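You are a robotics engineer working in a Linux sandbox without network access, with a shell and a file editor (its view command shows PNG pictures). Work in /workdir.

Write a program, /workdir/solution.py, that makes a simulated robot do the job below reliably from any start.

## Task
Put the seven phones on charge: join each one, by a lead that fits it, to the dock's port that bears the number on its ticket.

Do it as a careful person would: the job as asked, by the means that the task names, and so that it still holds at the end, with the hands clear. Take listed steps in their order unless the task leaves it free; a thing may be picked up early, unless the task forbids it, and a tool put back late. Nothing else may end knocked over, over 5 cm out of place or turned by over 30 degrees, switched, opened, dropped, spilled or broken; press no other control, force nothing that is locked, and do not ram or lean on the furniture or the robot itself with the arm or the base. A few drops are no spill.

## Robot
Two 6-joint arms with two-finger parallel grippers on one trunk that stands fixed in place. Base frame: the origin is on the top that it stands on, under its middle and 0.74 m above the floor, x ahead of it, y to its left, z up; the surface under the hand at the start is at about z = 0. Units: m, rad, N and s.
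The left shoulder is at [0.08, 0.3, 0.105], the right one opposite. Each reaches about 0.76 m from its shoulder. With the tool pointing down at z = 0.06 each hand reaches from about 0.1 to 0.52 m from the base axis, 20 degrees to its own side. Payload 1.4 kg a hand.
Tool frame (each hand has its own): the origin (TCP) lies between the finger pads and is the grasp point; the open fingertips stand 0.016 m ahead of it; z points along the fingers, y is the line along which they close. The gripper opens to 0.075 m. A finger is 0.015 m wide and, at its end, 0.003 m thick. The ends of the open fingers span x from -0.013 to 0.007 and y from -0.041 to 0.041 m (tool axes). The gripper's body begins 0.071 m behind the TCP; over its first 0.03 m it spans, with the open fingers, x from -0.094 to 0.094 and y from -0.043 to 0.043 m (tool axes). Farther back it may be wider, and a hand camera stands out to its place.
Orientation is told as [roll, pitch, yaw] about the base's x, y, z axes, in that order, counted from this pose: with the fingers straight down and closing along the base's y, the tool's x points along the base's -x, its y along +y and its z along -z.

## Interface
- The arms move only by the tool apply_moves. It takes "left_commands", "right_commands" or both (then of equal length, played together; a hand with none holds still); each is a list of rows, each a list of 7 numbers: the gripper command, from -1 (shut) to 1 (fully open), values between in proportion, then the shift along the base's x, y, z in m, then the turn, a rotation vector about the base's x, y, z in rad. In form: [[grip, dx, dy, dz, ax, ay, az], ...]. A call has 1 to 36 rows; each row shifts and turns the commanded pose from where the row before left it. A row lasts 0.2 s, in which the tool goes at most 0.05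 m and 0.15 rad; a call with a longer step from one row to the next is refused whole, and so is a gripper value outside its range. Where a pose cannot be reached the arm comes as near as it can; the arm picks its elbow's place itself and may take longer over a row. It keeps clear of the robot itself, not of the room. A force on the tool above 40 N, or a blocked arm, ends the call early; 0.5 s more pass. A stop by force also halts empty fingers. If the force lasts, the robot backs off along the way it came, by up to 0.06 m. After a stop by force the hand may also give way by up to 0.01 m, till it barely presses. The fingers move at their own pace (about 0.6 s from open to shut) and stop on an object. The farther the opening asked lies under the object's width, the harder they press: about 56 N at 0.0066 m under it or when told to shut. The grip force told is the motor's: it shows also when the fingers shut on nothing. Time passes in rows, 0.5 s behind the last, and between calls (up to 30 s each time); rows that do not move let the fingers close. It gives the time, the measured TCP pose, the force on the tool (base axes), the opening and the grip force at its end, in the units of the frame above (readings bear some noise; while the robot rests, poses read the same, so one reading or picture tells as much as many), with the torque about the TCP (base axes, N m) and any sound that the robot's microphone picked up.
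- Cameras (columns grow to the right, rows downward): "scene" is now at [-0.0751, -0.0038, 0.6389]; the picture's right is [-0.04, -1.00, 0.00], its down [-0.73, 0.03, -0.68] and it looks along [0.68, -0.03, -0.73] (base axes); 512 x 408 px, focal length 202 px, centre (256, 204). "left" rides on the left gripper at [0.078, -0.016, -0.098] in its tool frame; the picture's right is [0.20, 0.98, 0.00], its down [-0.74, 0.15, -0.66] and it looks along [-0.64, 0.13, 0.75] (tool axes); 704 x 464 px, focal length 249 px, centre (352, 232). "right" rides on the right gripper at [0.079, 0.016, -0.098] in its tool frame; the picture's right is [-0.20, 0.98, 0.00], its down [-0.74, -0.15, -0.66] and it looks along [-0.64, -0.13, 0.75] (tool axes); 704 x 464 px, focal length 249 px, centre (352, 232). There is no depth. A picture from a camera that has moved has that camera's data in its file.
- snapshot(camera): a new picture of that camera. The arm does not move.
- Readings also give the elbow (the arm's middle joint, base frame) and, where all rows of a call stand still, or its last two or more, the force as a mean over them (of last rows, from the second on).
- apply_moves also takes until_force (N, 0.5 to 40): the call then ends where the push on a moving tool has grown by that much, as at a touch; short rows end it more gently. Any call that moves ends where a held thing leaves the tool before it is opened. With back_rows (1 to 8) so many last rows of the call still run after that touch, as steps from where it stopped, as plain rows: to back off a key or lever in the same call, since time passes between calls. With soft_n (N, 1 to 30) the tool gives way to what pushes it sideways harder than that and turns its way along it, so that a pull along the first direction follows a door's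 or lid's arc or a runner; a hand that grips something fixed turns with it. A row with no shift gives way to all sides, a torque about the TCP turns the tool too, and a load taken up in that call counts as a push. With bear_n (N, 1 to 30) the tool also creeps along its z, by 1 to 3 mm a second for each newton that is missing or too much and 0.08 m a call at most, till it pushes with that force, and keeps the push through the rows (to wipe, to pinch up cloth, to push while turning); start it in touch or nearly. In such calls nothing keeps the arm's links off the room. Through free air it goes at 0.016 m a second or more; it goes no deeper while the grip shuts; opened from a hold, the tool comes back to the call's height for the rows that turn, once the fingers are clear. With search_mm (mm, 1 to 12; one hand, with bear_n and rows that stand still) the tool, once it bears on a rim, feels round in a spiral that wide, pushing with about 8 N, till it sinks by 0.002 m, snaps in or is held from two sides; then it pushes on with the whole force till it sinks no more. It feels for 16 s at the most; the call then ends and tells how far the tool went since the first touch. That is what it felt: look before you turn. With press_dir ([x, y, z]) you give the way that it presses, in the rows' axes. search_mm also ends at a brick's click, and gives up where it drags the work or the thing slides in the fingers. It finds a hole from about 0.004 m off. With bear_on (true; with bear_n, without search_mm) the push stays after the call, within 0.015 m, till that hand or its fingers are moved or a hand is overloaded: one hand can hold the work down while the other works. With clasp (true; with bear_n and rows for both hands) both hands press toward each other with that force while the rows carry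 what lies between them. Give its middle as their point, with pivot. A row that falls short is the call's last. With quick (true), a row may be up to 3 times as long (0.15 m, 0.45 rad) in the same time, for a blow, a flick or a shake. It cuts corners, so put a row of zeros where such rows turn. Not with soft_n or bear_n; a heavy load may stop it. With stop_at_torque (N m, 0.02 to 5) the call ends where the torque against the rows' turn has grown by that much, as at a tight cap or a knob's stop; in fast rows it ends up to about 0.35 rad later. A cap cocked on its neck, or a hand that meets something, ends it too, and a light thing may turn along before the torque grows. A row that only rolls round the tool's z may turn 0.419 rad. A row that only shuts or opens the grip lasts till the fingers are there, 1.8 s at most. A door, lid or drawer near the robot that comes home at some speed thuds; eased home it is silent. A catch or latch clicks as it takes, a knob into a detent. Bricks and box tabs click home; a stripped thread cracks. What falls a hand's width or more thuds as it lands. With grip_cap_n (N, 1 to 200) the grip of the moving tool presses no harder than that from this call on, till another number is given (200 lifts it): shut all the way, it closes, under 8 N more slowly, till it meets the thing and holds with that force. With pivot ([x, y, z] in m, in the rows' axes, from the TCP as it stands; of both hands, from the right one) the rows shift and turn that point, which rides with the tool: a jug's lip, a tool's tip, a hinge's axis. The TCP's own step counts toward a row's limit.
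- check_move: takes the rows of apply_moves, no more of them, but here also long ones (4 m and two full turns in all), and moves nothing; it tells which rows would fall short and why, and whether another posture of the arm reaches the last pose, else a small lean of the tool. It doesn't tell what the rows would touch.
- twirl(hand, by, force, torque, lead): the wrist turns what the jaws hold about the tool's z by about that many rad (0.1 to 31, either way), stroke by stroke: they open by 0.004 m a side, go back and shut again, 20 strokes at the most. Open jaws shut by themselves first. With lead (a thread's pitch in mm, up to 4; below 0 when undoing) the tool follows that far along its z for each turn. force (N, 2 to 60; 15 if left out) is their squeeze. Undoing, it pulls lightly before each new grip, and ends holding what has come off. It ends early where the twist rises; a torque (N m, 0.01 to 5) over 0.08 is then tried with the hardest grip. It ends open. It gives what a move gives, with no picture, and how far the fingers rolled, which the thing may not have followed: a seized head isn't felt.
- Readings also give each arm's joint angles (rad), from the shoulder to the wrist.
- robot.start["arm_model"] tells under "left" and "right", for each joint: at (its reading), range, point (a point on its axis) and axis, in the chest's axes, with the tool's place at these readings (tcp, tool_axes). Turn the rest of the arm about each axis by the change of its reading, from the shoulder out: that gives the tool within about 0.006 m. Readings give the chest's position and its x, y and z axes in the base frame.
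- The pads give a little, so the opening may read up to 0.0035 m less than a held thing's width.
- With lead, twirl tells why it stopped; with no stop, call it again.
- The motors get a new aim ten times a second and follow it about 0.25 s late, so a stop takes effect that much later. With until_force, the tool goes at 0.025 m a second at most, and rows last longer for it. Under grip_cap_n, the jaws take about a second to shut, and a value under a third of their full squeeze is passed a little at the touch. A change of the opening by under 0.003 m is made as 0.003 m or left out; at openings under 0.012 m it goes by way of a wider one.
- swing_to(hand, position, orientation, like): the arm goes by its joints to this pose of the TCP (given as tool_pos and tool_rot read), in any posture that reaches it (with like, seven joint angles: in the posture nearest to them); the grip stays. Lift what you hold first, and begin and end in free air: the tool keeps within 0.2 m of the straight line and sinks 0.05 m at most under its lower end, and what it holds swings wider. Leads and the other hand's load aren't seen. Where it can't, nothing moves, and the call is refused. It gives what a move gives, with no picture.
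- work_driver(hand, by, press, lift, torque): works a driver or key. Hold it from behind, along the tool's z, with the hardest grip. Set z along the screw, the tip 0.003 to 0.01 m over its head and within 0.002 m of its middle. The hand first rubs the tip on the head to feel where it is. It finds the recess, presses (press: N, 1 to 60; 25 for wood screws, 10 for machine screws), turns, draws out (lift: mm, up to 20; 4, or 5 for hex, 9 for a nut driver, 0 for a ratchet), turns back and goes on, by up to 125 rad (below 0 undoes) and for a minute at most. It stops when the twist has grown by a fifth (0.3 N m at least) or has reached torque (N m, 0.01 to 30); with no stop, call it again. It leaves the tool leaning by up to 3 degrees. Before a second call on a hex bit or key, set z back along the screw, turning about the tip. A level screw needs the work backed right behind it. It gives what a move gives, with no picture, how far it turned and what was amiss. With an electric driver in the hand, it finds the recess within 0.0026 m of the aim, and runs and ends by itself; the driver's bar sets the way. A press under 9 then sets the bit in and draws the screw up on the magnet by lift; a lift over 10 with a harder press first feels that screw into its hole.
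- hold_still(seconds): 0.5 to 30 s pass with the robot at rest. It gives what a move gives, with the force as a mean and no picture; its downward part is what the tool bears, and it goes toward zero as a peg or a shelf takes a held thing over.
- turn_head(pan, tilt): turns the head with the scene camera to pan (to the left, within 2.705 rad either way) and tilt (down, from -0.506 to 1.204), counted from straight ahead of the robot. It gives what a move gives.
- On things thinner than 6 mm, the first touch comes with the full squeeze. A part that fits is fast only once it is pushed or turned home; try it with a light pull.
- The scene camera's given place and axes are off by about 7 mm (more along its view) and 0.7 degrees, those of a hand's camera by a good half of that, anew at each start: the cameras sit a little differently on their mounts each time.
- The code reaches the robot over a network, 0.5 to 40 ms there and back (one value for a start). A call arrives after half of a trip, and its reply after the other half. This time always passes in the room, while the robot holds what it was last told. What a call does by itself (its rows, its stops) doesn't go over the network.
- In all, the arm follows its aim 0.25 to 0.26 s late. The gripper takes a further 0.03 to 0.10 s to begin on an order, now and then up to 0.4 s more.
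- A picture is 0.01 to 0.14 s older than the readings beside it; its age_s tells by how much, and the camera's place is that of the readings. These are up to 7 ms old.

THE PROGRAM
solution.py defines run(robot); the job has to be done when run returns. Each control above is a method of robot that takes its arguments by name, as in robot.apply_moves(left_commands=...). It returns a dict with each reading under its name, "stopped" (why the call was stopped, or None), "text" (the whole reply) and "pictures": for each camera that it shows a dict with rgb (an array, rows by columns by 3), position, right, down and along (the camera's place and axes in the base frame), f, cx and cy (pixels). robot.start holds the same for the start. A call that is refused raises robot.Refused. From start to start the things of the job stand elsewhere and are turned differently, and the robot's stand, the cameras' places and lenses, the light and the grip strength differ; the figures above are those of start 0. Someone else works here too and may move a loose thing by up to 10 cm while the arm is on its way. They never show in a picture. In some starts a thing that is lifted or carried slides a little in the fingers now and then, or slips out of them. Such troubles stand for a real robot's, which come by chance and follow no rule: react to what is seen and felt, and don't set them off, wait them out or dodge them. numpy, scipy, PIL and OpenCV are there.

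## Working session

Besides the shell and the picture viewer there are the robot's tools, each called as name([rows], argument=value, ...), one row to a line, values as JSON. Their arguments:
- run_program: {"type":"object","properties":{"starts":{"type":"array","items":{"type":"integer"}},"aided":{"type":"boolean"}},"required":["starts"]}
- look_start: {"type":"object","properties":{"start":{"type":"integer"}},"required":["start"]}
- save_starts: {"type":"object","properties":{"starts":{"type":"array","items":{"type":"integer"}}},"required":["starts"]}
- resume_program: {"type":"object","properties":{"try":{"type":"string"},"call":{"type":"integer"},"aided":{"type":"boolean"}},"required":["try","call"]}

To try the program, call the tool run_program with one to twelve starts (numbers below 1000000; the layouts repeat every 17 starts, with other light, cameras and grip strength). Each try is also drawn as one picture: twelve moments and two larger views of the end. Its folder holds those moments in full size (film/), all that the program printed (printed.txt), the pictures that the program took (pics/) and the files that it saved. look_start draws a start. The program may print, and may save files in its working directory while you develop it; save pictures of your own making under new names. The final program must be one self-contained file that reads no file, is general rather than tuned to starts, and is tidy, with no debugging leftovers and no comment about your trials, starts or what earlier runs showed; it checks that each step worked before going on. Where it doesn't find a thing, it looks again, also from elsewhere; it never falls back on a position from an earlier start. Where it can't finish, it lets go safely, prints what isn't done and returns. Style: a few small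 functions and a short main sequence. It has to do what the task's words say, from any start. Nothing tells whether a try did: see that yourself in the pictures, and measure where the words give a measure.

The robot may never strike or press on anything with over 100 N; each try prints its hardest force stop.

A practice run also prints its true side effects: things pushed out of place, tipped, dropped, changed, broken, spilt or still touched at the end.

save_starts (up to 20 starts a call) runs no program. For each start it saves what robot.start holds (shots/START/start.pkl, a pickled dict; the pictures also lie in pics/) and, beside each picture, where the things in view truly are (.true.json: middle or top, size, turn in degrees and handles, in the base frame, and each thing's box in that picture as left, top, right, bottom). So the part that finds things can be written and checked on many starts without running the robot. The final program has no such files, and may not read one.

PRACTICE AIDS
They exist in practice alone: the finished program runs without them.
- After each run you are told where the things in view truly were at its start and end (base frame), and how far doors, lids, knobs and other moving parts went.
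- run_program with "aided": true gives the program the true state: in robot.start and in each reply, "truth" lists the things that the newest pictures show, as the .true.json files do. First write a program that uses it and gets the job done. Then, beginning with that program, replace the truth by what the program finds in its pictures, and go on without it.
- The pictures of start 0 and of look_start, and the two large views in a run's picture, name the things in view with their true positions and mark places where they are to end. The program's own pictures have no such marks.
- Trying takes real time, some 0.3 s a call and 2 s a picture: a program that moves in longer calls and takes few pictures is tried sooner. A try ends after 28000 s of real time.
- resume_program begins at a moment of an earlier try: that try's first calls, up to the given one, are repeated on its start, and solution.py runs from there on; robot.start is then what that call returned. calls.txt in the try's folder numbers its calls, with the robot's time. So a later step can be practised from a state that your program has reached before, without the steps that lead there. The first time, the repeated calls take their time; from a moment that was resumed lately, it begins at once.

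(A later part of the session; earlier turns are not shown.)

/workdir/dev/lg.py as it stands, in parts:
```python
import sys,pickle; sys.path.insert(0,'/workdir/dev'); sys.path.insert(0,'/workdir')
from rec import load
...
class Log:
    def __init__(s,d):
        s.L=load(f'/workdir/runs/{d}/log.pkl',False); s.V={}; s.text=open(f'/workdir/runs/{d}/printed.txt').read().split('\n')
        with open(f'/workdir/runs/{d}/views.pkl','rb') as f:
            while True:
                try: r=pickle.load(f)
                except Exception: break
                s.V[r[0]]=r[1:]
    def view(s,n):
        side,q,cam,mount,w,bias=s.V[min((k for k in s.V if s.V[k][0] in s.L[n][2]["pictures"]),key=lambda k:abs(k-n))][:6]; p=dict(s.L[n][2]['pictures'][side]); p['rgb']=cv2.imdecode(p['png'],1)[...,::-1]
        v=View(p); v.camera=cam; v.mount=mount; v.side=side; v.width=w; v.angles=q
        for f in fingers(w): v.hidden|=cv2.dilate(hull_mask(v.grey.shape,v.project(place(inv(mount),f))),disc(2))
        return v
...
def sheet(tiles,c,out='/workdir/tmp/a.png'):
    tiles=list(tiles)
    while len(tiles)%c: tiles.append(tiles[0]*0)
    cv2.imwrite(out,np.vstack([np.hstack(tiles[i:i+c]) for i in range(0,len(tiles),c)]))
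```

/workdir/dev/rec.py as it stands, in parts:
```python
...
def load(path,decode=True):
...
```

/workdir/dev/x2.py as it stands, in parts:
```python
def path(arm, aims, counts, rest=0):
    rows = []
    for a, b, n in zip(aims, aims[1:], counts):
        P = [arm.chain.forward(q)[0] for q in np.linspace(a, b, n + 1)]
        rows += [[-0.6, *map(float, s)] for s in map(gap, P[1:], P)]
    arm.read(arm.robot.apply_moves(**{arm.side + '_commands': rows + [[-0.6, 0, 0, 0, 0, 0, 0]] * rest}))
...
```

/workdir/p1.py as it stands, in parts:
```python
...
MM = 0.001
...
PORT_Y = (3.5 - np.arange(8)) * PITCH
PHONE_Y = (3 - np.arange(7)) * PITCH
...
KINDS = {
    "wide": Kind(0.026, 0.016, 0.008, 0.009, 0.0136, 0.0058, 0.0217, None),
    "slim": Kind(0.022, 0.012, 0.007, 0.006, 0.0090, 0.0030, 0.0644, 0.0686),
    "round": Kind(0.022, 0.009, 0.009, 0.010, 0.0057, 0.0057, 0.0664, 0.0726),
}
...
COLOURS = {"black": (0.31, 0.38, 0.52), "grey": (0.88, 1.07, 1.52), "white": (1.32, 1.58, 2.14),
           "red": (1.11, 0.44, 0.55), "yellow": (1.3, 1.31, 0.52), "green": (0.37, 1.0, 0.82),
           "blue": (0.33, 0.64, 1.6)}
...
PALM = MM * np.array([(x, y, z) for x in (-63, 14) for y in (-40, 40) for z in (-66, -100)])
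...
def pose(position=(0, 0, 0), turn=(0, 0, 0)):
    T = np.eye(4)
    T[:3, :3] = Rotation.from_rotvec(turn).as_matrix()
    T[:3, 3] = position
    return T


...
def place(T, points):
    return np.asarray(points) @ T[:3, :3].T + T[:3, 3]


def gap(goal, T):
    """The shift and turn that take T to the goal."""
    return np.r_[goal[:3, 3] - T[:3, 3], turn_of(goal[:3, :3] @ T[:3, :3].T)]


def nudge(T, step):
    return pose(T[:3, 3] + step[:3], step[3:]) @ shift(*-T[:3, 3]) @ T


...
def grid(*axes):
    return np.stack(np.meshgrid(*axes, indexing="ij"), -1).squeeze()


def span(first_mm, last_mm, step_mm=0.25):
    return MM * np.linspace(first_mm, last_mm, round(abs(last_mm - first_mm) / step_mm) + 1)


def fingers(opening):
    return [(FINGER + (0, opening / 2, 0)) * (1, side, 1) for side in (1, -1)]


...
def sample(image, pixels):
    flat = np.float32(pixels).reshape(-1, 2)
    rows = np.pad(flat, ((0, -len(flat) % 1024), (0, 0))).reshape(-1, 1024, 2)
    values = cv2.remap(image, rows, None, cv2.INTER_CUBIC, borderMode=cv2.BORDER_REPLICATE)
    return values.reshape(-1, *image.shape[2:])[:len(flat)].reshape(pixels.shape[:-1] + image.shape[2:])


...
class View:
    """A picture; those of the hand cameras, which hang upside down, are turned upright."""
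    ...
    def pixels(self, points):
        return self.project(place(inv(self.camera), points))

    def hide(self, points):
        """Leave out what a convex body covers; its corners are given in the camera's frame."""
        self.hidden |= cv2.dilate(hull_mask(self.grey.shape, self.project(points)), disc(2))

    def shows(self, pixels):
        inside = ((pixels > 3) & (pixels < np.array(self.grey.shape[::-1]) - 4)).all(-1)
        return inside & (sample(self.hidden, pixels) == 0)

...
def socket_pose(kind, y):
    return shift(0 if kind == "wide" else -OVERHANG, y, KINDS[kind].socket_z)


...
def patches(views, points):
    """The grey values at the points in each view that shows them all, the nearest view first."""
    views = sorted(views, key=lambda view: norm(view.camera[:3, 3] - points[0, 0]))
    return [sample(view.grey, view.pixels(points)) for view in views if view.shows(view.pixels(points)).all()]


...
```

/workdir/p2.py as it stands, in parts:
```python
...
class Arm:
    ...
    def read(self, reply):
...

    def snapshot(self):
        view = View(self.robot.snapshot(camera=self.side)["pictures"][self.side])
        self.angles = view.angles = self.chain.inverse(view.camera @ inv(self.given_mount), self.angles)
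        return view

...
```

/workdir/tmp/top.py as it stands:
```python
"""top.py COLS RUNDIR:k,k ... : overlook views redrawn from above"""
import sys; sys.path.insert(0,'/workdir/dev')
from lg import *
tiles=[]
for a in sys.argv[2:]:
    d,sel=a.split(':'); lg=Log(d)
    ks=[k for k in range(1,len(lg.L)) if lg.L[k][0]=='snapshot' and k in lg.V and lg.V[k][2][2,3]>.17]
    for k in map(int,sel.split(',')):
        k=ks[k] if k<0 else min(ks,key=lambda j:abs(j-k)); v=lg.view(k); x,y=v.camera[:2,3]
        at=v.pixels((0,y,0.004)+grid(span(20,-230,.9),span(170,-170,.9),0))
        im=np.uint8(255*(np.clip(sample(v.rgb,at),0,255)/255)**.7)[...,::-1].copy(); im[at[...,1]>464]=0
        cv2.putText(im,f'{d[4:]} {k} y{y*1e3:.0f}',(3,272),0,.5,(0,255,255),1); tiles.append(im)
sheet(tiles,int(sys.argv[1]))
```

```bash
cd /workdir; cat > tmp/ini.py <<'EOF'
import sys,pickle; sys.path.insert(0,'dev')
from lg import *
runs='027_start68 027_start69 026_start53 026_start54 026_start55 025_start39 027_start74 027_start75 027_start76 027_start77 025_start44 027_start79 027_start80 027_start81 027_start82 027_start83 027_start84'.split()
tiles=[]
for i,d in enumerate(runs):
    lg=Log.__new__(Log); lg.L=[]; lg.V={}
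    with open(f'runs/{d}/log.pkl','rb') as f:
        for _ in range(22): lg.L.append(pickle.load(f))
    with open(f'runs/{d}/views.pkl','rb') as f: vs=[pickle.load(f) for _ in range(8)]
    ks=[k for k in range(1,22) if lg.L[k][0]=='snapshot' and 'scene' not in lg.L[k][2]['pictures']][:8]
    vs=vs[3::-1]+vs[:3:-1]
    pts=(0,0,0.003)+grid(span(0,-290,1.05),span(150,-190,1.05),0); best=np.full(pts.shape[:2],9.); im=np.zeros(pts.shape)
    for k,r in zip(ks,vs):
        p=dict(lg.L[k][2]['pictures'][r[1]]); p['rgb']=cv2.imdecode(p['png'],1)[...,::-1]; v=View(p); v.camera=r[3]
        for part in [PALM,*fingers(.075)]: v.hide(place(inv(r[4]),part))
        at=v.pixels(pts); dist=np.where(v.shows(at),norm(pts-v.camera[:3,3],axis=2),10); m=dist<best; best[m]=dist[m]; im[m]=sample(v.rgb,at)[m]
    im=np.uint8(255*(np.clip(im,0,255)/255)**.7)[...,::-1].copy(); cv2.putText(im,str(i),(3,270),0,.6,(0,0,255),2); cv2.line(im,(143,0),(143,12),(0,0,255)); tiles.append(im)
sheet(tiles,6)
EOF
python tmp/ini.py
```

```text
(no output)
```

View /workdir/tmp/a.png

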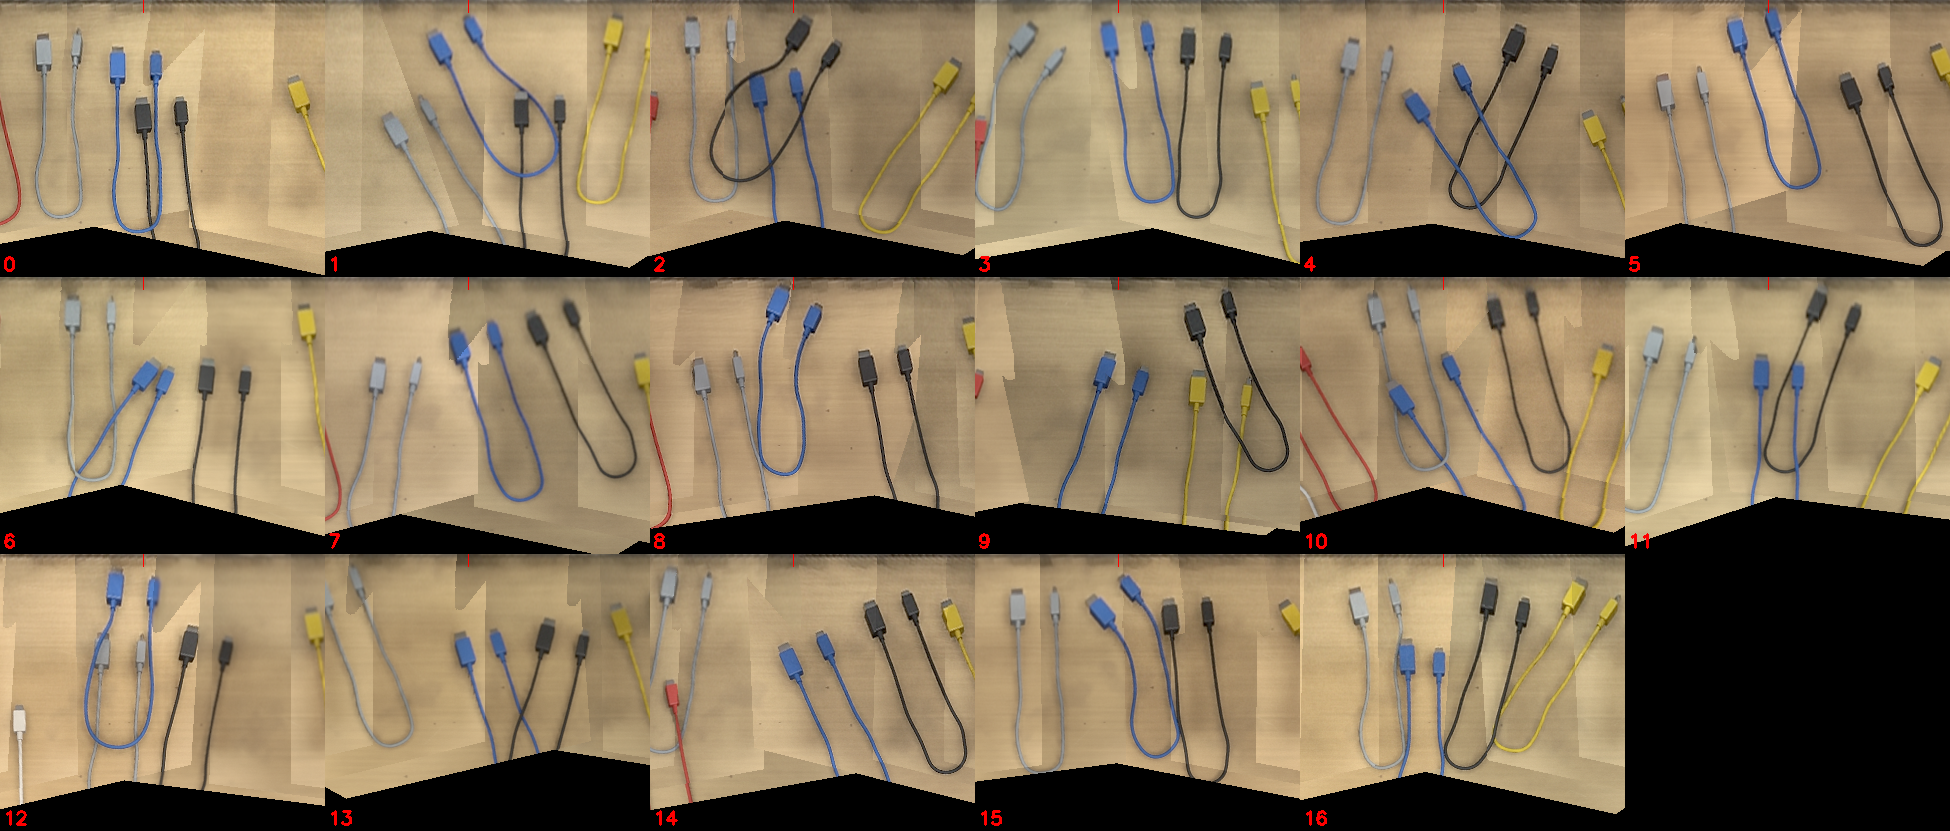

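```bash
cd /workdir; grep -h '!!' runs/02[4-7]*/printed.txt | sed 's/^[0-9]* [0-9]*s !! \(left\|right\) //; s/[0-9.-]\+/N/g' | sort | uniq -c | sort -rn | head -20; cat > tmp/ck.py <<'EOF'
import glob,re
tot=0
for d in sorted(glob.glob('runs/02[2-9]_*')):
    out=[]; 
    for part in open(d+'/printed.txt').read().split(' == ')[1:]:
        w=part.split('\n')[0].split(); ck=w[0]=='check'; nm=(w[1][:4]+w[2][0].upper()) if ck else w[0][:4]+w[1][0].upper()
        L=[l for l in part.split('\n') if '!!' in l]
        ev=''.join('P' if 'pop' in l else 'S' if 'snap' in l else '' for l in L)
        tot+=ck
        if ck and (ev or 'MISSING' in part): out.append('c:'+nm+':'+ev+('M' if 'MISSING' in part else ''))
        elif not ck and ('P' in ev or 'sunk without' in part and 'SEATED' in part): out.append(nm+':'+ev+('(nosnap)' if 'sunk without' in part else ''))
    if out: print(d[5:],*out)
print(tot)
EOF
python tmp/ck.py
```

```text
    663 heard: snap
     71 stopped in row N (right hand): the arm was blocked; the commanded pose is now the measured one
     58 stopped in row N (left hand): the arm was blocked; the commanded pose is now the measured one
     23 heard: pop
      6 right hand out of reach, approached as far as the arm can: row N (row N: joint N at its end (N is at the shoulder); short by N m and N rad)
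      5 left hand out of reach, approached as far as the arm can: row N (row N: joint N at its end (N is at the shoulder); short by N m and N rad)
      3 stopped in row N (right hand): the force on the tool passed its limit at N N (the readings are from after the stop); the commanded pose is now the measured one
      3 left hand out of reach, approached as far as the arm can: row N (row N: the arm would meet the robot's body; short by N m and N rad)
      2 stopped in row N (left hand): the force on the tool passed its limit at N N (the readings are from after the stop); the commanded pose is now the measured one
      2 left hand out of reach, approached as far as the arm can: row N (row N: the arm can't take that pose from this posture; short by N m and N rad)
      1 stopped in row N (right hand): the held thing left the tool; the commanded pose is now the measured one
      1 right hand out of reach, approached as far as the arm can: row N (row N: the arm would meet the robot's body; short by N m and N rad)
      1 right hand out of reach, approached as far as the arm can: row N (row N: the arm can't take that pose from this posture; short by N m and N rad)
      1 heard: thud
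      1 heard: pop, pop
024_start26 c:blueS:M blueS:P
024_start27 greyW:P
024_start30 greyW:P c:blueW:M
024_start31 greyW:P c:blacS:M
025_start18 whitS:P c:whitW:M
025_start43 greyR:P c:greyW:M
025_start48 greyR:P greyW:P
026_start51 blueS:PPS c:yellW:M c:blacS:M c:blacS:M c:blacS:M
026_start52 blueS:PS c:blacS:M c:blacS:M c:blacS:M greyW:PS c:blueS:M blueS:P(nosnap) c:blueW:M
026_start58 greyR:P c:blueS:M
026_start63 greyR:P c:blueS:M
026_start65 greeS:P c:greeW:M
026_start67 greyR:P c:blueS:M
027_start68 greyR:P c:blueW:M greyR:P c:blueW:M greyR:P
027_start69 whitS:P c:whitW:M c:greyW:P c:blueS:M
027_start79 c:yellW:P c:blacS:M
027_start82 greyR:P c:greyW:M
626
```

```bash
cd /workdir; cat > tmp/fin.py <<'EOF'
"""fin.py COLS RUNDIR... : the last two middle overlooks, raw crops"""
import sys; sys.path.insert(0,'/workdir/dev')
from lg import *
tiles=[]
for d in sys.argv[2:]:
    lg=Log(d)
    ks=[k for k in range(1,len(lg.L)) if lg.L[k][0]=='snapshot' and k in lg.V and lg.V[k][2][2,3]>.17]
    v=lg.view(ks[-2])
    at=v.pixels((0,-0.03,0.015)+grid(span(40,-200,.9),span(220,-220,.9),0))
    im=np.uint8(255*(np.clip(sample(v.rgb,at),0,255)/255)**.7)[...,::-1].copy(); im[at[...,1]>464]=0
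    cv2.putText(im,d,(3,260),0,.5,(0,255,255),1); tiles.append(im)
sheet(tiles,int(sys.argv[1]))
EOF
python tmp/fin.py 4 025_start34 025_start18 025_start28 025_start44 027_start69 027_start74 027_start75 027_start76 027_start77 027_start79 027_start80 027_start81 027_start82 027_start83 027_start84 026_start53; python tmp/sum.py 025 -q | grep -E 'start(34|18|28|44) '
```

```text
025_start18 END 14 in 1260 1706s 23:whitS(-44,296,-28)P lay-114,340 | whitW+ 79:redS(-47,214,-13)P lay-84,176 | redW+ 141:redS(-35,159,-13)P lay-84,264 | 168:whitS(-27,312,20) w1.8z3.0 | 187:whitS(-23,306,-8) w0.0z5.8 | 210:whitS(-28,301,24)y0.4 w0.0z3.0 | 231:whitS(-25,313,35)y-0.4 w0.0z3.2 !246pop | 252:whitS(-16,333,-15)tug42 !253thud lay-137,264 | redS+ blueW+ 367:blacW(-126,25,30)Ptug46 lay-111,-44 | 384:blueS(-8,-4,17)tug42 lay-107,8 | blueS+ blacS+ yellW+ 528:yellR(-22,-198,-7) !556blk p2 OK | 579:greeS(-71,-297,10)P lay-84,-352 | greeW+ greeS+ 676:blacW(-62,5,35)tug46 lay-111,-44 | blacW+ 738:greyW(-158,122,47) w14.7z4.9 OK | greyR+ whitS+ cc908:cwhitW MISSING | 924:whitW(-93,258,70)tug46y-0.4 w0.0z6.9 | 941:whitW(-103,270,77)tug66y-0.4 w0.0z4.7 | 958:whitW(-111,266,83)tug66y-0.4t0.1 w0.0z1.7 | 971:whitW(-119,268,88)tug96 lay-161,188 | 996:whitW(-116,263,67)tug46t0.45 w0.0z3.2 | 1009:whitW(-132,275,77)y-0.4 w14.5z5.6 !1051blk OK | cccccccccccc
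025_start28 END 14 in 1296 1765s 23:whitW(-67,299,2) !54blk OK | 61:whitS(-40,239,-17)P lay-84,264 | 83:redW(-22,218,-8) !111blk OK | 116:redS(-24,177,0)P lay-114,56 | whitS+ redS+ 223:greyW(-63,117,-15)P lay-118,56 | blueW+ 282:blueS(-101,-40,-58)tug62 lay-127,4 | blueS+ blacS+ yellW+ yellR+ greeW+ greeS+ 555:blacW(-16,38,17)tug56 w0.0z3.2 | 578:blacW(-16,40,17)tug46y-0.4 lay-111,-44 | 606:blacW(-97,-87,-82) w0.0z3.3 | 623:blacW(-112,-86,-97) w0.0z3.0 | 648:blacW(-122,-88,-95)tug56t0.45 w0.0z2.6 | greyW+ 704:greyR(-49,77,52)y-0.4 OK | 746:blacW(-36,-71,-35)y-0.4 w0.0z4.5 | 771:blacW(-66,-79,-60)y0.4 w0.0z12.2 | 790:blacW(-81,-88,-73)tug46y0.4 w0.0z3.0 | 809:blacW(-104,-101,-92) w0.0z10.1 | 834:blacW(-56,-83,-30)tug46y-0.4 w0.0z3.3 | 853:blacW(-60,-58,152)NOGRASP" | 869:blacW(-38,-71,-43)y0.4 w7.5z2.7 lay-103,-96 EDGE | 892:blacW(-93,-103,-37) w15.7z3.6 lay-88,-108 p7 | blacW+ ccccc1134:cgreeW !1146blk | cccc1218:credS !1230blk | ccc
025_start34 END 14 in 1072 1278s 23:whitW(-142,254,-5)y-0.4 !33FORCE w19.8z4.9 !36reach !37reach | 38:whitW(-131,244,-22) !39reach !113blk lay-133,292 p7 | 159:whitW(-117,292,0) w14.7z5.3 OK | 204:whitS(-134,194,-43)P lay-84,264 | 222:redW(-58,203,15) !254blk OK | 259:redS(-47,161,-8)P lay-99,132 | whitS+ redS+ 358:greyW(-47,104,0)P lay-88,92 | 374:blueW(-61,27,0) !405blk OK | blueS+ blacS+ yellW+ yellR+ 581:greeW(-93,-279,-88)y0.4 w0.0z4.6 | greeW+ greeS+ blacW+ greyW+ 784:greyR(-30,65,45)y-0.4 OK | cccccccccccccc
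025_start44 END 14 in 976 1185s 23:whitW(-136,266,37) w14.8z5.0 n2.8/t1.7 n2.8/t1.2 !68blk p3 OK | 91:whitS(-82,204,-43)P lay-84,264 | 108:redW(-97,189,30) !136blk OK | whitS+ redS+ 222:blueW(-119,50,32) n3.3/t3.1 n3.3/t3.7 n3.3/t3.2 p4 OK | blueS+ blacS+ yellW+ 411:yellR(-83,-223,-37)tug42 lay-107,-176 | yellR+ 466:greeS(-31,-284,-15)P lay-84,-264 | greeW+ greeS+ 563:blacW(-23,-46,2)y-0.4 w0.0z2.8 | 576:blacW(-12,-57,-10)tug46 lay-111,-44 | blacW+ greyW+ 684:greyR(-20,43,20)tug52 lay-117,64 | greyR+ ccccc817:cgreeW !829blk | cccccccc
```

View /workdir/tmp/a.png

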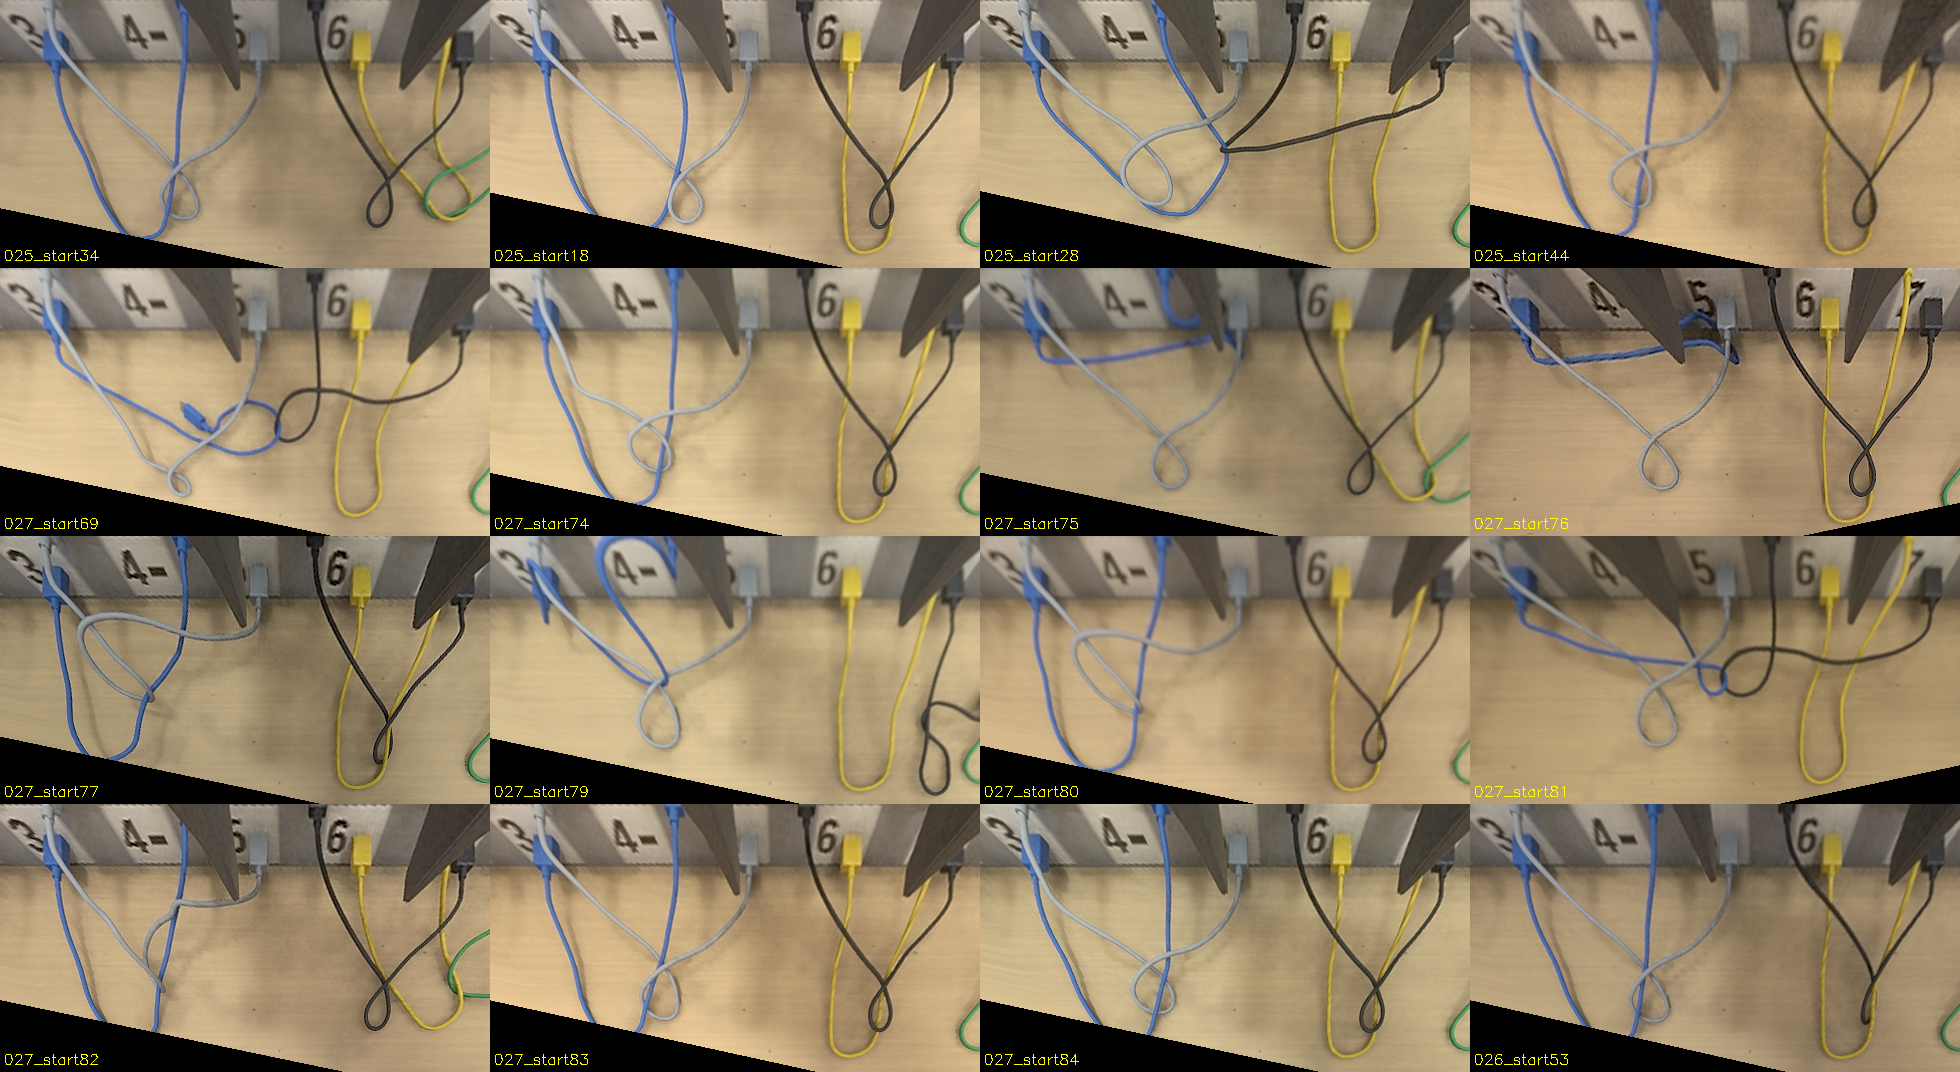

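```bash
cd /workdir; python tmp/top.py 5 027_start79:240,440,483,521,546,567,588,606,625,842,1025,1046,1070,1281,1380 027_start81:233,470,517,560,627; python tmp/sum.py 026 -q | grep -E 'start(62|64) '
```

```text
026_start62 END 14 in 1264 1610s 23:whitW(-66,299,2) !58blk OK | 65:whitS(-40,238,-17)P lay-84,264 | redW+ 124:redS(-25,176,0)P lay-114,56 | whitS+ redS+ blacS+ yellW+ yellR+ greeW+ greeS+ 428:blacW(-17,-56,-22)tug46 lay-111,36 | blacW+ 497:greyR(-73,80,-13)P lay-84,44 | 514:greyW(-62,118,-7)P lay-88,88 | blueW+ 577:blueS(-78,-135,163)y3.1 lay-82,-44 LAG33 SWEEP | 635:blueS(-166,61,120)y-0.4 w0.0z5.1 SWEEP | 685:blueS(-99,-61,-45) w0.0z4.0 | 704:blueS(-115,-79,-58)tug52y0.4t0.45 w0.0z4.0 lay-117,-28 | 728:blueS(-112,-76,-52)y0.4 w0.0z4.8 lay-82,-24 | greyW+ greyR+ 838:blueS(-125,-90,-60)tug42y0.4t0.45 w0.0z3.9 lay-152,-8 | 865:blueS(-124,-88,-55)tug62 w0.0z4.5 lay-172,-8 | 891:blueS(-111,-84,-38) w11.0z5.5 n4.8/t3.4 n4.8/t3.7 n4.8/t3.4 lay-84,8 p7 | blueS+ cc1059:cwhitW !1070blk | c1091:cyellW !1103blk | ccccccc1222:cgreeS !1234blk | c
026_start64 END 14 in 974 1225s whitW+ 62:whitS(-58,228,-15)P lay-84,264 | 78:redW(-97,192,-50) !107blk p2 OK | 132:greyR(-21,119,20)P lay-84,44 | 149:greyW(-36,157,22)P lay-88,88 | 168:whitS(-19,230,-22)tug42 lay-107,176 | whitS+ redS+ 272:blacW(-79,-83,-15)P lay-88,-60 | blacS+ yellW+ yellR+ greeW+ greeS+ blacW+ 536:blueW(-73,-10,65)y-0.4 w14.6z9.7 lay-85,16 | blueW+ 594:blueS(-63,36,38) p4 OK | greyW+ 700:greyR(-68,40,68)y-0.4 OK | cccccc839:cblueW !851blk | ccccccc
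```

View /workdir/tmp/a.png

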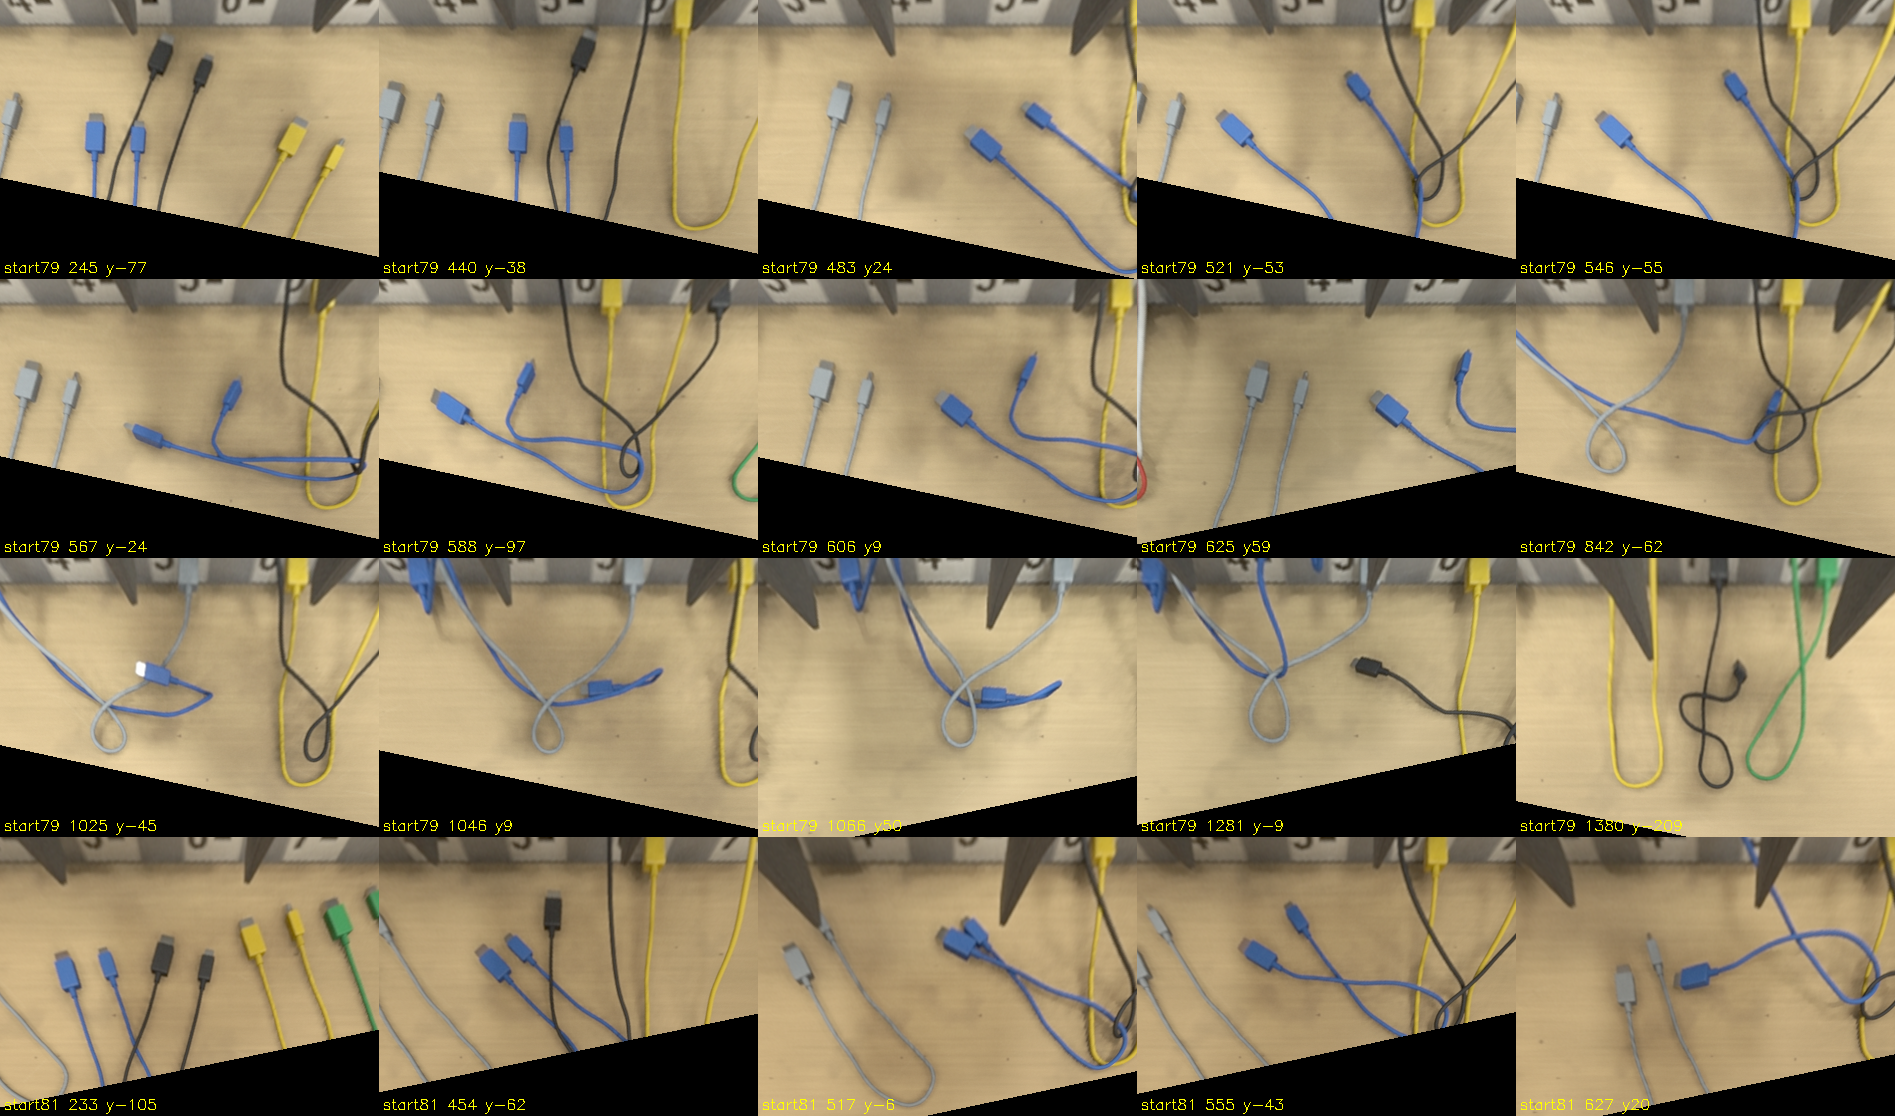

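```bash
cd /workdir; python tmp/sum.py 025 -q | grep -E 'start(19|47|48|38) '; cat > tmp/enc.py <<'EOF'
import sys,re; sys.path.insert(0,'dev')
from lg import *
runs='027_start68 027_start69 026_start53 026_start54 026_start55 025_start39 027_start74 027_start75 027_start76 027_start77 025_start44 027_start79 027_start80 027_start81 027_start82 027_start83 027_start84'.split()
for i,d in enumerate(runs):
    P={}
    for m in re.finditer(r'saw (\w+) (\w+) \[(.*?)\] (\S+) (\S+)',open(f'runs/{d}/printed.txt').read().split(' == ')[0]):
        k=(m.group(1),m.group(2)=='wide'); x,y,a=map(float,m.group(3).split()); q=float(m.group(5))
        if q>P.get(k,(.65,))[0]: P[k]=(q,pose((x*MM,y*MM,0),(0,0,np.radians(a))))
    out=[]
    for c in COLOURS:
        if (c,True) in P and (c,False) in P:
            a,b=P[c,True][1],P[c,False][1]; mid=nudge(a,gap(b,a)/2)
            for k,(q,T) in P.items():
                x,y,_=place(inv(mid)@T,(-.015,0,0))
                if k[0]!=c and -.2<x<0 and abs(y)<.045: out.append('%s>%s%s(%d,%d)'%(c,k[0],'SW'[k[1]],x*1e3,y*1e3))
    print(i,len(P),[k for c in COLOURS for k in ((c,True),(c,False)) if k not in P],*out)
EOF
python tmp/enc.py
```

```text
025_start19 END 14 in 1028 1320s whitW+ 76:whitS(-39,247,5)P lay-84,264 | redW+ 132:whitS(-22,230,-15) !171reach OK | 174:redS(-77,110,-13) w11.2z6.0 lay-84,132 | redS+ 234:blueW(-86,39,10) n4.5/t0.5 n4.8/t-0.1 n4.5/t0.0 OK | 287:blacS(-97,-18,-97)P lay-84,-44 | 305:blueS(-69,14,-22) p7 OK | 391:blacS(-63,-59,-32)y0.4 OK | yellW+ yellR+ 509:greeS(-58,-299,13)P lay-84,-352 | greeW+ greeS+ 607:blacW(-27,33,5)y-0.4 w0.0z3.2 | 622:blacW(-17,27,5)tug76t0.45 lay-141,-44 | blacW+ 690:greyW(-11,87,-7) w14.9z6.2 lay-88,88 | greyW+ 753:greyR(-30,63,43)y-0.4 OK | ccc841:credW !852blk | cccccccccc
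025_start38 END 14 in 945 1137s 23:whitW(-144,268,2) n3.0/t1.8 n3.0/t1.8 n3.0/t1.8 p2 OK | 76:whitS(-135,223,-35)P lay-84,264 | 93:redW(-32,220,5) !123blk OK | 128:redS(-32,180,5)P lay-84,132 | whitS+ 184:redS(-62,121,-32)y0.4 p2 OK | blueW+ blueS+ 319:blacW(-39,-78,-23)P lay-88,-44 | blacS+ yellW+ yellR+ 456:greeS(-51,-283,5)P lay-84,-352 | greeW+ greeS+ blacW+ greyW+ 650:greyR(-24,48,37)tug52y-0.4 lay-117,56 | greyR+ ccccc787:cgreeW !798blk | cccccccc
025_start47 END 13 in 1224 1790s whitW+ 60:whitS(-58,228,-13)P lay-84,264 | 76:redW(-96,191,-47) !103blk p2 OK | 126:greyW(-35,157,20)P lay-88,64 | whitS+ redS+ blueW+ blueS+ 321:blacS(-113,-93,-82)tug62 lay-127,-96 | 348:blacW(-52,-97,-67)Py0.4 w15.2z3.2 lay-88,-44 | blacS+ yellW+ yellR+ greeW+ greeS+ 576:blacW(-26,-101,-54)tug86y0.4 w0.0z3.2 | 600:blacW(-12,-90,-28)tug76 w0.0z2.9 | 623:blacW(-11,-87,-43)tug46 w0.7z5.8 lay-156,-48 LAG29 | 652:blacW(-21,-66,-45)tug96 w0.0z3.0 | 673:blacW(-18,-67,-43)tug96 w0.0z3.1 | 694:blacW(-16,-65,-40)Ptug96y0.4 w0.0z2.8 | 717:blacW(-15,-65,-35)Ptug46y0.4 lay-111,40 | greyW+ greyR+ 821:blacW(-33,36,23)tug46 lay-111,-60 | 852:blacW(-79,-35,-113)tug46y0.4 w0.0z3.6 | 873:blacW(-77,-37,-105)tug56y0.4 w0.0z3.4 | 894:blacW(-79,-36,-110)tug86y0.4 w0.0z3.3 | 916:blacW(-63,-57,-95)tug76y0.4 w0.0z3.4 | 934:blacW(-64,-36,83)t0.1 w15.2z5.3 lay-88,-60 | 958:blacW(-96,-59,-135)tug56t0.1 w0.0z-0.5 | 973:blacW(-121,-47,-155)tug96y0.4 w0.0z3.7 | 986:blacW(-121,-48,-152)y0.4t0.1 lay-118,-92 | 1014:blacW(-105,-105,-75) w0.0z5.7 | 1032:blacW(-127,-112,-92)y0.4 w15.2z3.8 !1049reach LAG24 !1052reach LAG31 lay-88,-108 | 1067:blacW(-65,-105,-10) w7.6z3.5 lay-85,-108 EDGE | 1090:blacW(-89,-112,-32)y0.4 w7.4z3.9 lay-88,-96 EDGE | 1120:blacW(-61,-93,-5) w7.4z3.1 lay-88,-112 EDGE | 1148:blacW(-66,-108,-10)y0.4 w7.4z3.2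 lay-88,-112 EDGE | ccc
025_start48 END 13 in 1208 1844s whitW+ 62:whitS(-90,213,-45)P lay-84,264 | 78:redW(-141,176,13) !111blk p2 OK | whitS+ 172:redS(-33,138,-30)tug62 lay-127,264 | 200:redS(-99,295,95)y-0.4 w0.0z3.7 | 217:redS(-114,307,88) w2.6z3.2 | 232:redS(-114,318,92) w2.2z3.4 | 249:redS(-113,329,92)y-0.4 OK | blueW+ blueS+ 375:blacW(-61,-82,20)P lay-88,-44 | blacS+ yellW+ 466:yellR(-20,-198,30)y-0.4 OK | 503:greeS(-78,-306,-25)P lay-84,-264 | 519:greeW(-45,-213,-22)y0.4 p5 OK | 611:greeS(-16,-300,0)tug82 lay-147,-352 | greeS+ 672:blacW(-37,-21,20) SWEEP OK | 753:greyW(-11,82,85)NOGRASP SWEEP"""" | 939:greyR(-6,29,-68)tug92y0.4 lay-157,88 !954pop | greyR+ 993:greyW(-45,84,-20)y0.4 w0.0z3.1 | 1012:greyW(-25,85,-8)y0.4 !1016reach !1018pop LAG23 LAG23 LAG22 LAG21 LAG21 LAG20 n3.0/t1.4 n3.0/t1.3 n3.0/t1.4 lay-88,40 LAG26 | 1062:greyW(-12,-40,2)tug46 lay-126,44 | 1093:greyW(-71,55,15) lay-133,44 p7
0 14 [] blue>blackW(-67,-7)
1 14 [] blue>blackW(-114,-20)
2 14 [] black>blueW(-84,21) black>blueS(-58,-9)
3 14 [] grey>redW(-138,31) grey>redS(-118,-3)
4 14 [] red>whiteS(-123,39)
5 14 []
6 14 [] red>whiteS(-97,-10) red>whiteW(-105,27)
7 14 []
8 14 [] blue>greyS(-93,28)
9 14 [] black>yellowW(-85,40) black>yellowS(-108,-7) grey>redW(-77,-6)
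10 14 [] grey>blueW(-108,13) grey>blueS(-89,-43) green>yellowS(-96,34)
11 14 [] black>blueW(-102,44) black>blueS(-90,8)
12 14 [] blue>greyS(-78,-15) blue>greyW(-82,25)
13 14 []
14 14 [] grey>redS(-127,0)
15 14 [] yellow>greenW(-87,-25) blue>blackW(-64,-30)
16 14 [] grey>blueW(-79,-15) red>whiteW(-98,17) red>whiteS(-97,-23)
```

```bash
cd /workdir; cat > tmp/hole.py <<'EOF'
import sys,glob; sys.path.insert(0,'dev')
from lg import *
def contrast(views,kind,y):
    dy,dz=grid(span(-9,9),span(-4.5,4.5)).transpose(2,0,1); w,h=KINDS[kind].hole_width/2,KINDS[kind].hole_height/2
    beyond=np.hypot(dy,dz)-w if kind=='round' else np.maximum(abs(dy)-w,abs(dz)-h)
    hole,rim=beyond<-.3*MM,(beyond>.1*MM)&(beyond<1.2*MM)
    t=np.float32(rim/rim.sum()-hole/hole.sum())
    around=place(socket_pose(kind,y),grid(0,span(-10,10),span(-5.5,5.5)))
    P=patches(views,around)[:3]
    return [cv2.matchTemplate(np.log(p+30),t,cv2.TM_CCORR).max() for p in P],P
socks=[('wide',y) for y in PORT_Y]+list(zip(['slim','slim','round','slim','slim','round','slim'],PHONE_Y))
import pickle,os
for d in sorted(glob.glob('runs/02[67]_*')):
    d=d[5:]; c=f'tmp/ends_{d}.pkl'
    if not os.path.exists(c):
        lg=Log(d); ks=[k for k in range(1,len(lg.L)) if lg.L[k][0]=='snapshot' and k in lg.V and lg.V[k][2][2,3]>.17]
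        last=[lg.view(k) for k in ks[-4:]]
        with open(f'runs/{d}/views.pkl','rb') as f: vs=[pickle.load(f) for _ in range(8)]
        first=[]
        for k,r in zip([k for k in range(1,22) if lg.L[k][0]=='snapshot' and 'scene' not in lg.L[k][2]['pictures']][:8],vs[3::-1]+vs[:3:-1]):
            p=dict(lg.L[k][2]['pictures'][r[1]]); p['rgb']=cv2.imdecode(p['png'],1)[...,::-1]; v=View(p); v.camera=r[3]
            for part in [PALM,*fingers(.075)]: v.hide(place(inv(r[4]),part))
            first.append(v)
        for v in first+last: v.rgb=np.uint8(v.rgb)
        pickle.dump((first,last),open(c,'wb'))
    first,last=pickle.load(open(c,'rb'))
    for views in (first,last):
        print(d[-2:],*['%3d'%(100*r[0]) if (r:=contrast(views,k,y)[0]) else '  -' for k,y in socks],end=' | ')
    print()
EOF
time python tmp/hole.py
```

```text
51  81  82  77  77  50  49  48  50  55  71  42  22  23  35  22 | 51  -2  16   9  55   8  -1  33  14   2  -2   2  -7  23  16   0 | 
52  73  77  75  96  87  82  88  99  34  60  48  75  97  71  85 | 52  -3  29  69  78   3  98  21  25   0   0  48  74  69  13   5 | 
53  80  75  71  66  70  68  68  72  41  66  55  42  45  54  43 | 53  -3  14  10  82  15  -1  22  14   3   0   0   0   3  15   3 | 
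54  63  61  58  61  79  77  77  79  29  50  38  17  54  56  46 | 54  -5  22   6  63   0   1  28  14   0  -1   0   -   0  15   2 | 
55  65  69  62  62  87  89  87  93  29  45  34  70  82  69  75 | 55  -5  23   6  66  -1  -2  31  20   1  -1   0  -1   0  16   7 | 
58  58  61  62  78  71  83  79  79  30  50  37  53  61  55  47 | 58  -7  13   9  47   3  -2  26  85  -1  -2   0  30   2  13   5 | 
60  63  66  64  78  74  72  75  80  30  51  60  47  53  64  58 | 60  -7  14  11  82   0  80  30  16   1   -   2   1   3  21   2 | 
62 112 126 104 100  99  74  74  84  83 100  83  35  47  59  41 | 62  -4  21  13 113   0   0  27  18   3  -1   3   4   6   -   1 | 
63  77  80  76  73  84  84  83  89  42  68  58  60  71  60  63 | 63  -4  25  11  81   8   2  30  21   1  -2   1   0   1  14   3 | 
64  78  80  72  79  74  50  50  48  48  64  44  27  52  35  26 | 64  -4  23  13  83   0   4  24  13   0   3   1   1   2  18   1 | 
65  70  65  65  69  68  66  65  68  32  55  43  24  39  48  40 | 65  -3  18  11  70   2   0  24  17   1  -1   0   0   3  14   1 | 
67  78  89  73  77  85  85  74  78  47  73  62  47  51  63  51 | 67  -5  15   9  83   2   1  25  18   0  -1   0   1   5  17   2 | 
68 103 101  95  90  96  98 100 100  76  78  59  97  79  68  79 | 68  -3  18  89 105   0   4  27  24   4  -1  67  -3   3   -   7 | 
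69  73  74  71  65  63  61  63  64  37  54  42  26  40  50  32 | 69  -7  14   6  75   0   1  22  16   1  -2   0  31   4  13   1 | 
74  77  75  74  74  64  64  64  64  44  64  41  30  34  42  33 | 74  -1  14   9  68   5   2  30  14   0  -2   0   0   8  16   1 | 
75  65  64  65  64  45  43  43  44  29  50  36  10  20  34  17 | 75  -5  13   8  70   0   0   -  13   0  -5   0   2   8   -   0 | 
76  97  96 100  95  89  75  90  81  82 102  76  57  85  53  62 | 76  -2  27   7 112   0   2  30  18   4   8   5   0   0  18   3 | 
77  81  80  76  99  90  91  94 102  41  65  86  94 108  79  86 | 77  -2  14  13  98  -1  -1  47  21   1  -1   4   5   0  26   6 | 
79  74  79  70  71  68  58  59  64  37  50  35  20  31  40  25 | 79  -3  18   9  64   2   0  24  13   0  -1   1   1  30  16   0 | 
80  94 100  91  89  47  45  46  47  70  92  73  13  23  33  19 | 80  22   2  14  94   3   0  20  12   5   7   2   0   7  19   0 | 
81  56  56  49  58  51  49  48  50  28  43  29  10  29  34  26 | 81  -4  16   9  60   0   0  21  11   0   3   0   1   5  17   1 | 
82  72  70  70  73  92  97  92  98  41  56  49  35  95  69  78 | 82  -5  28  10  76   1  -2  34  23   1  -2   0  -1  -2  15   8 | 
83  70  69  66  67  78  77  78  80  39  60  33  43  52  55  51 | 83  -1  13   8  76   3  -2  29  18   1  -1   0  -1   4  14   3 | 
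84  85 101  80  85 101 103  82  85  54  79  63  51  64  60  54 | 84  -5  15   9  89  -1   0  27  20   2   -   3   -   0   -   4 | 
real	0m16.306s
user	0m13.935s
sys	0m1.934s
```

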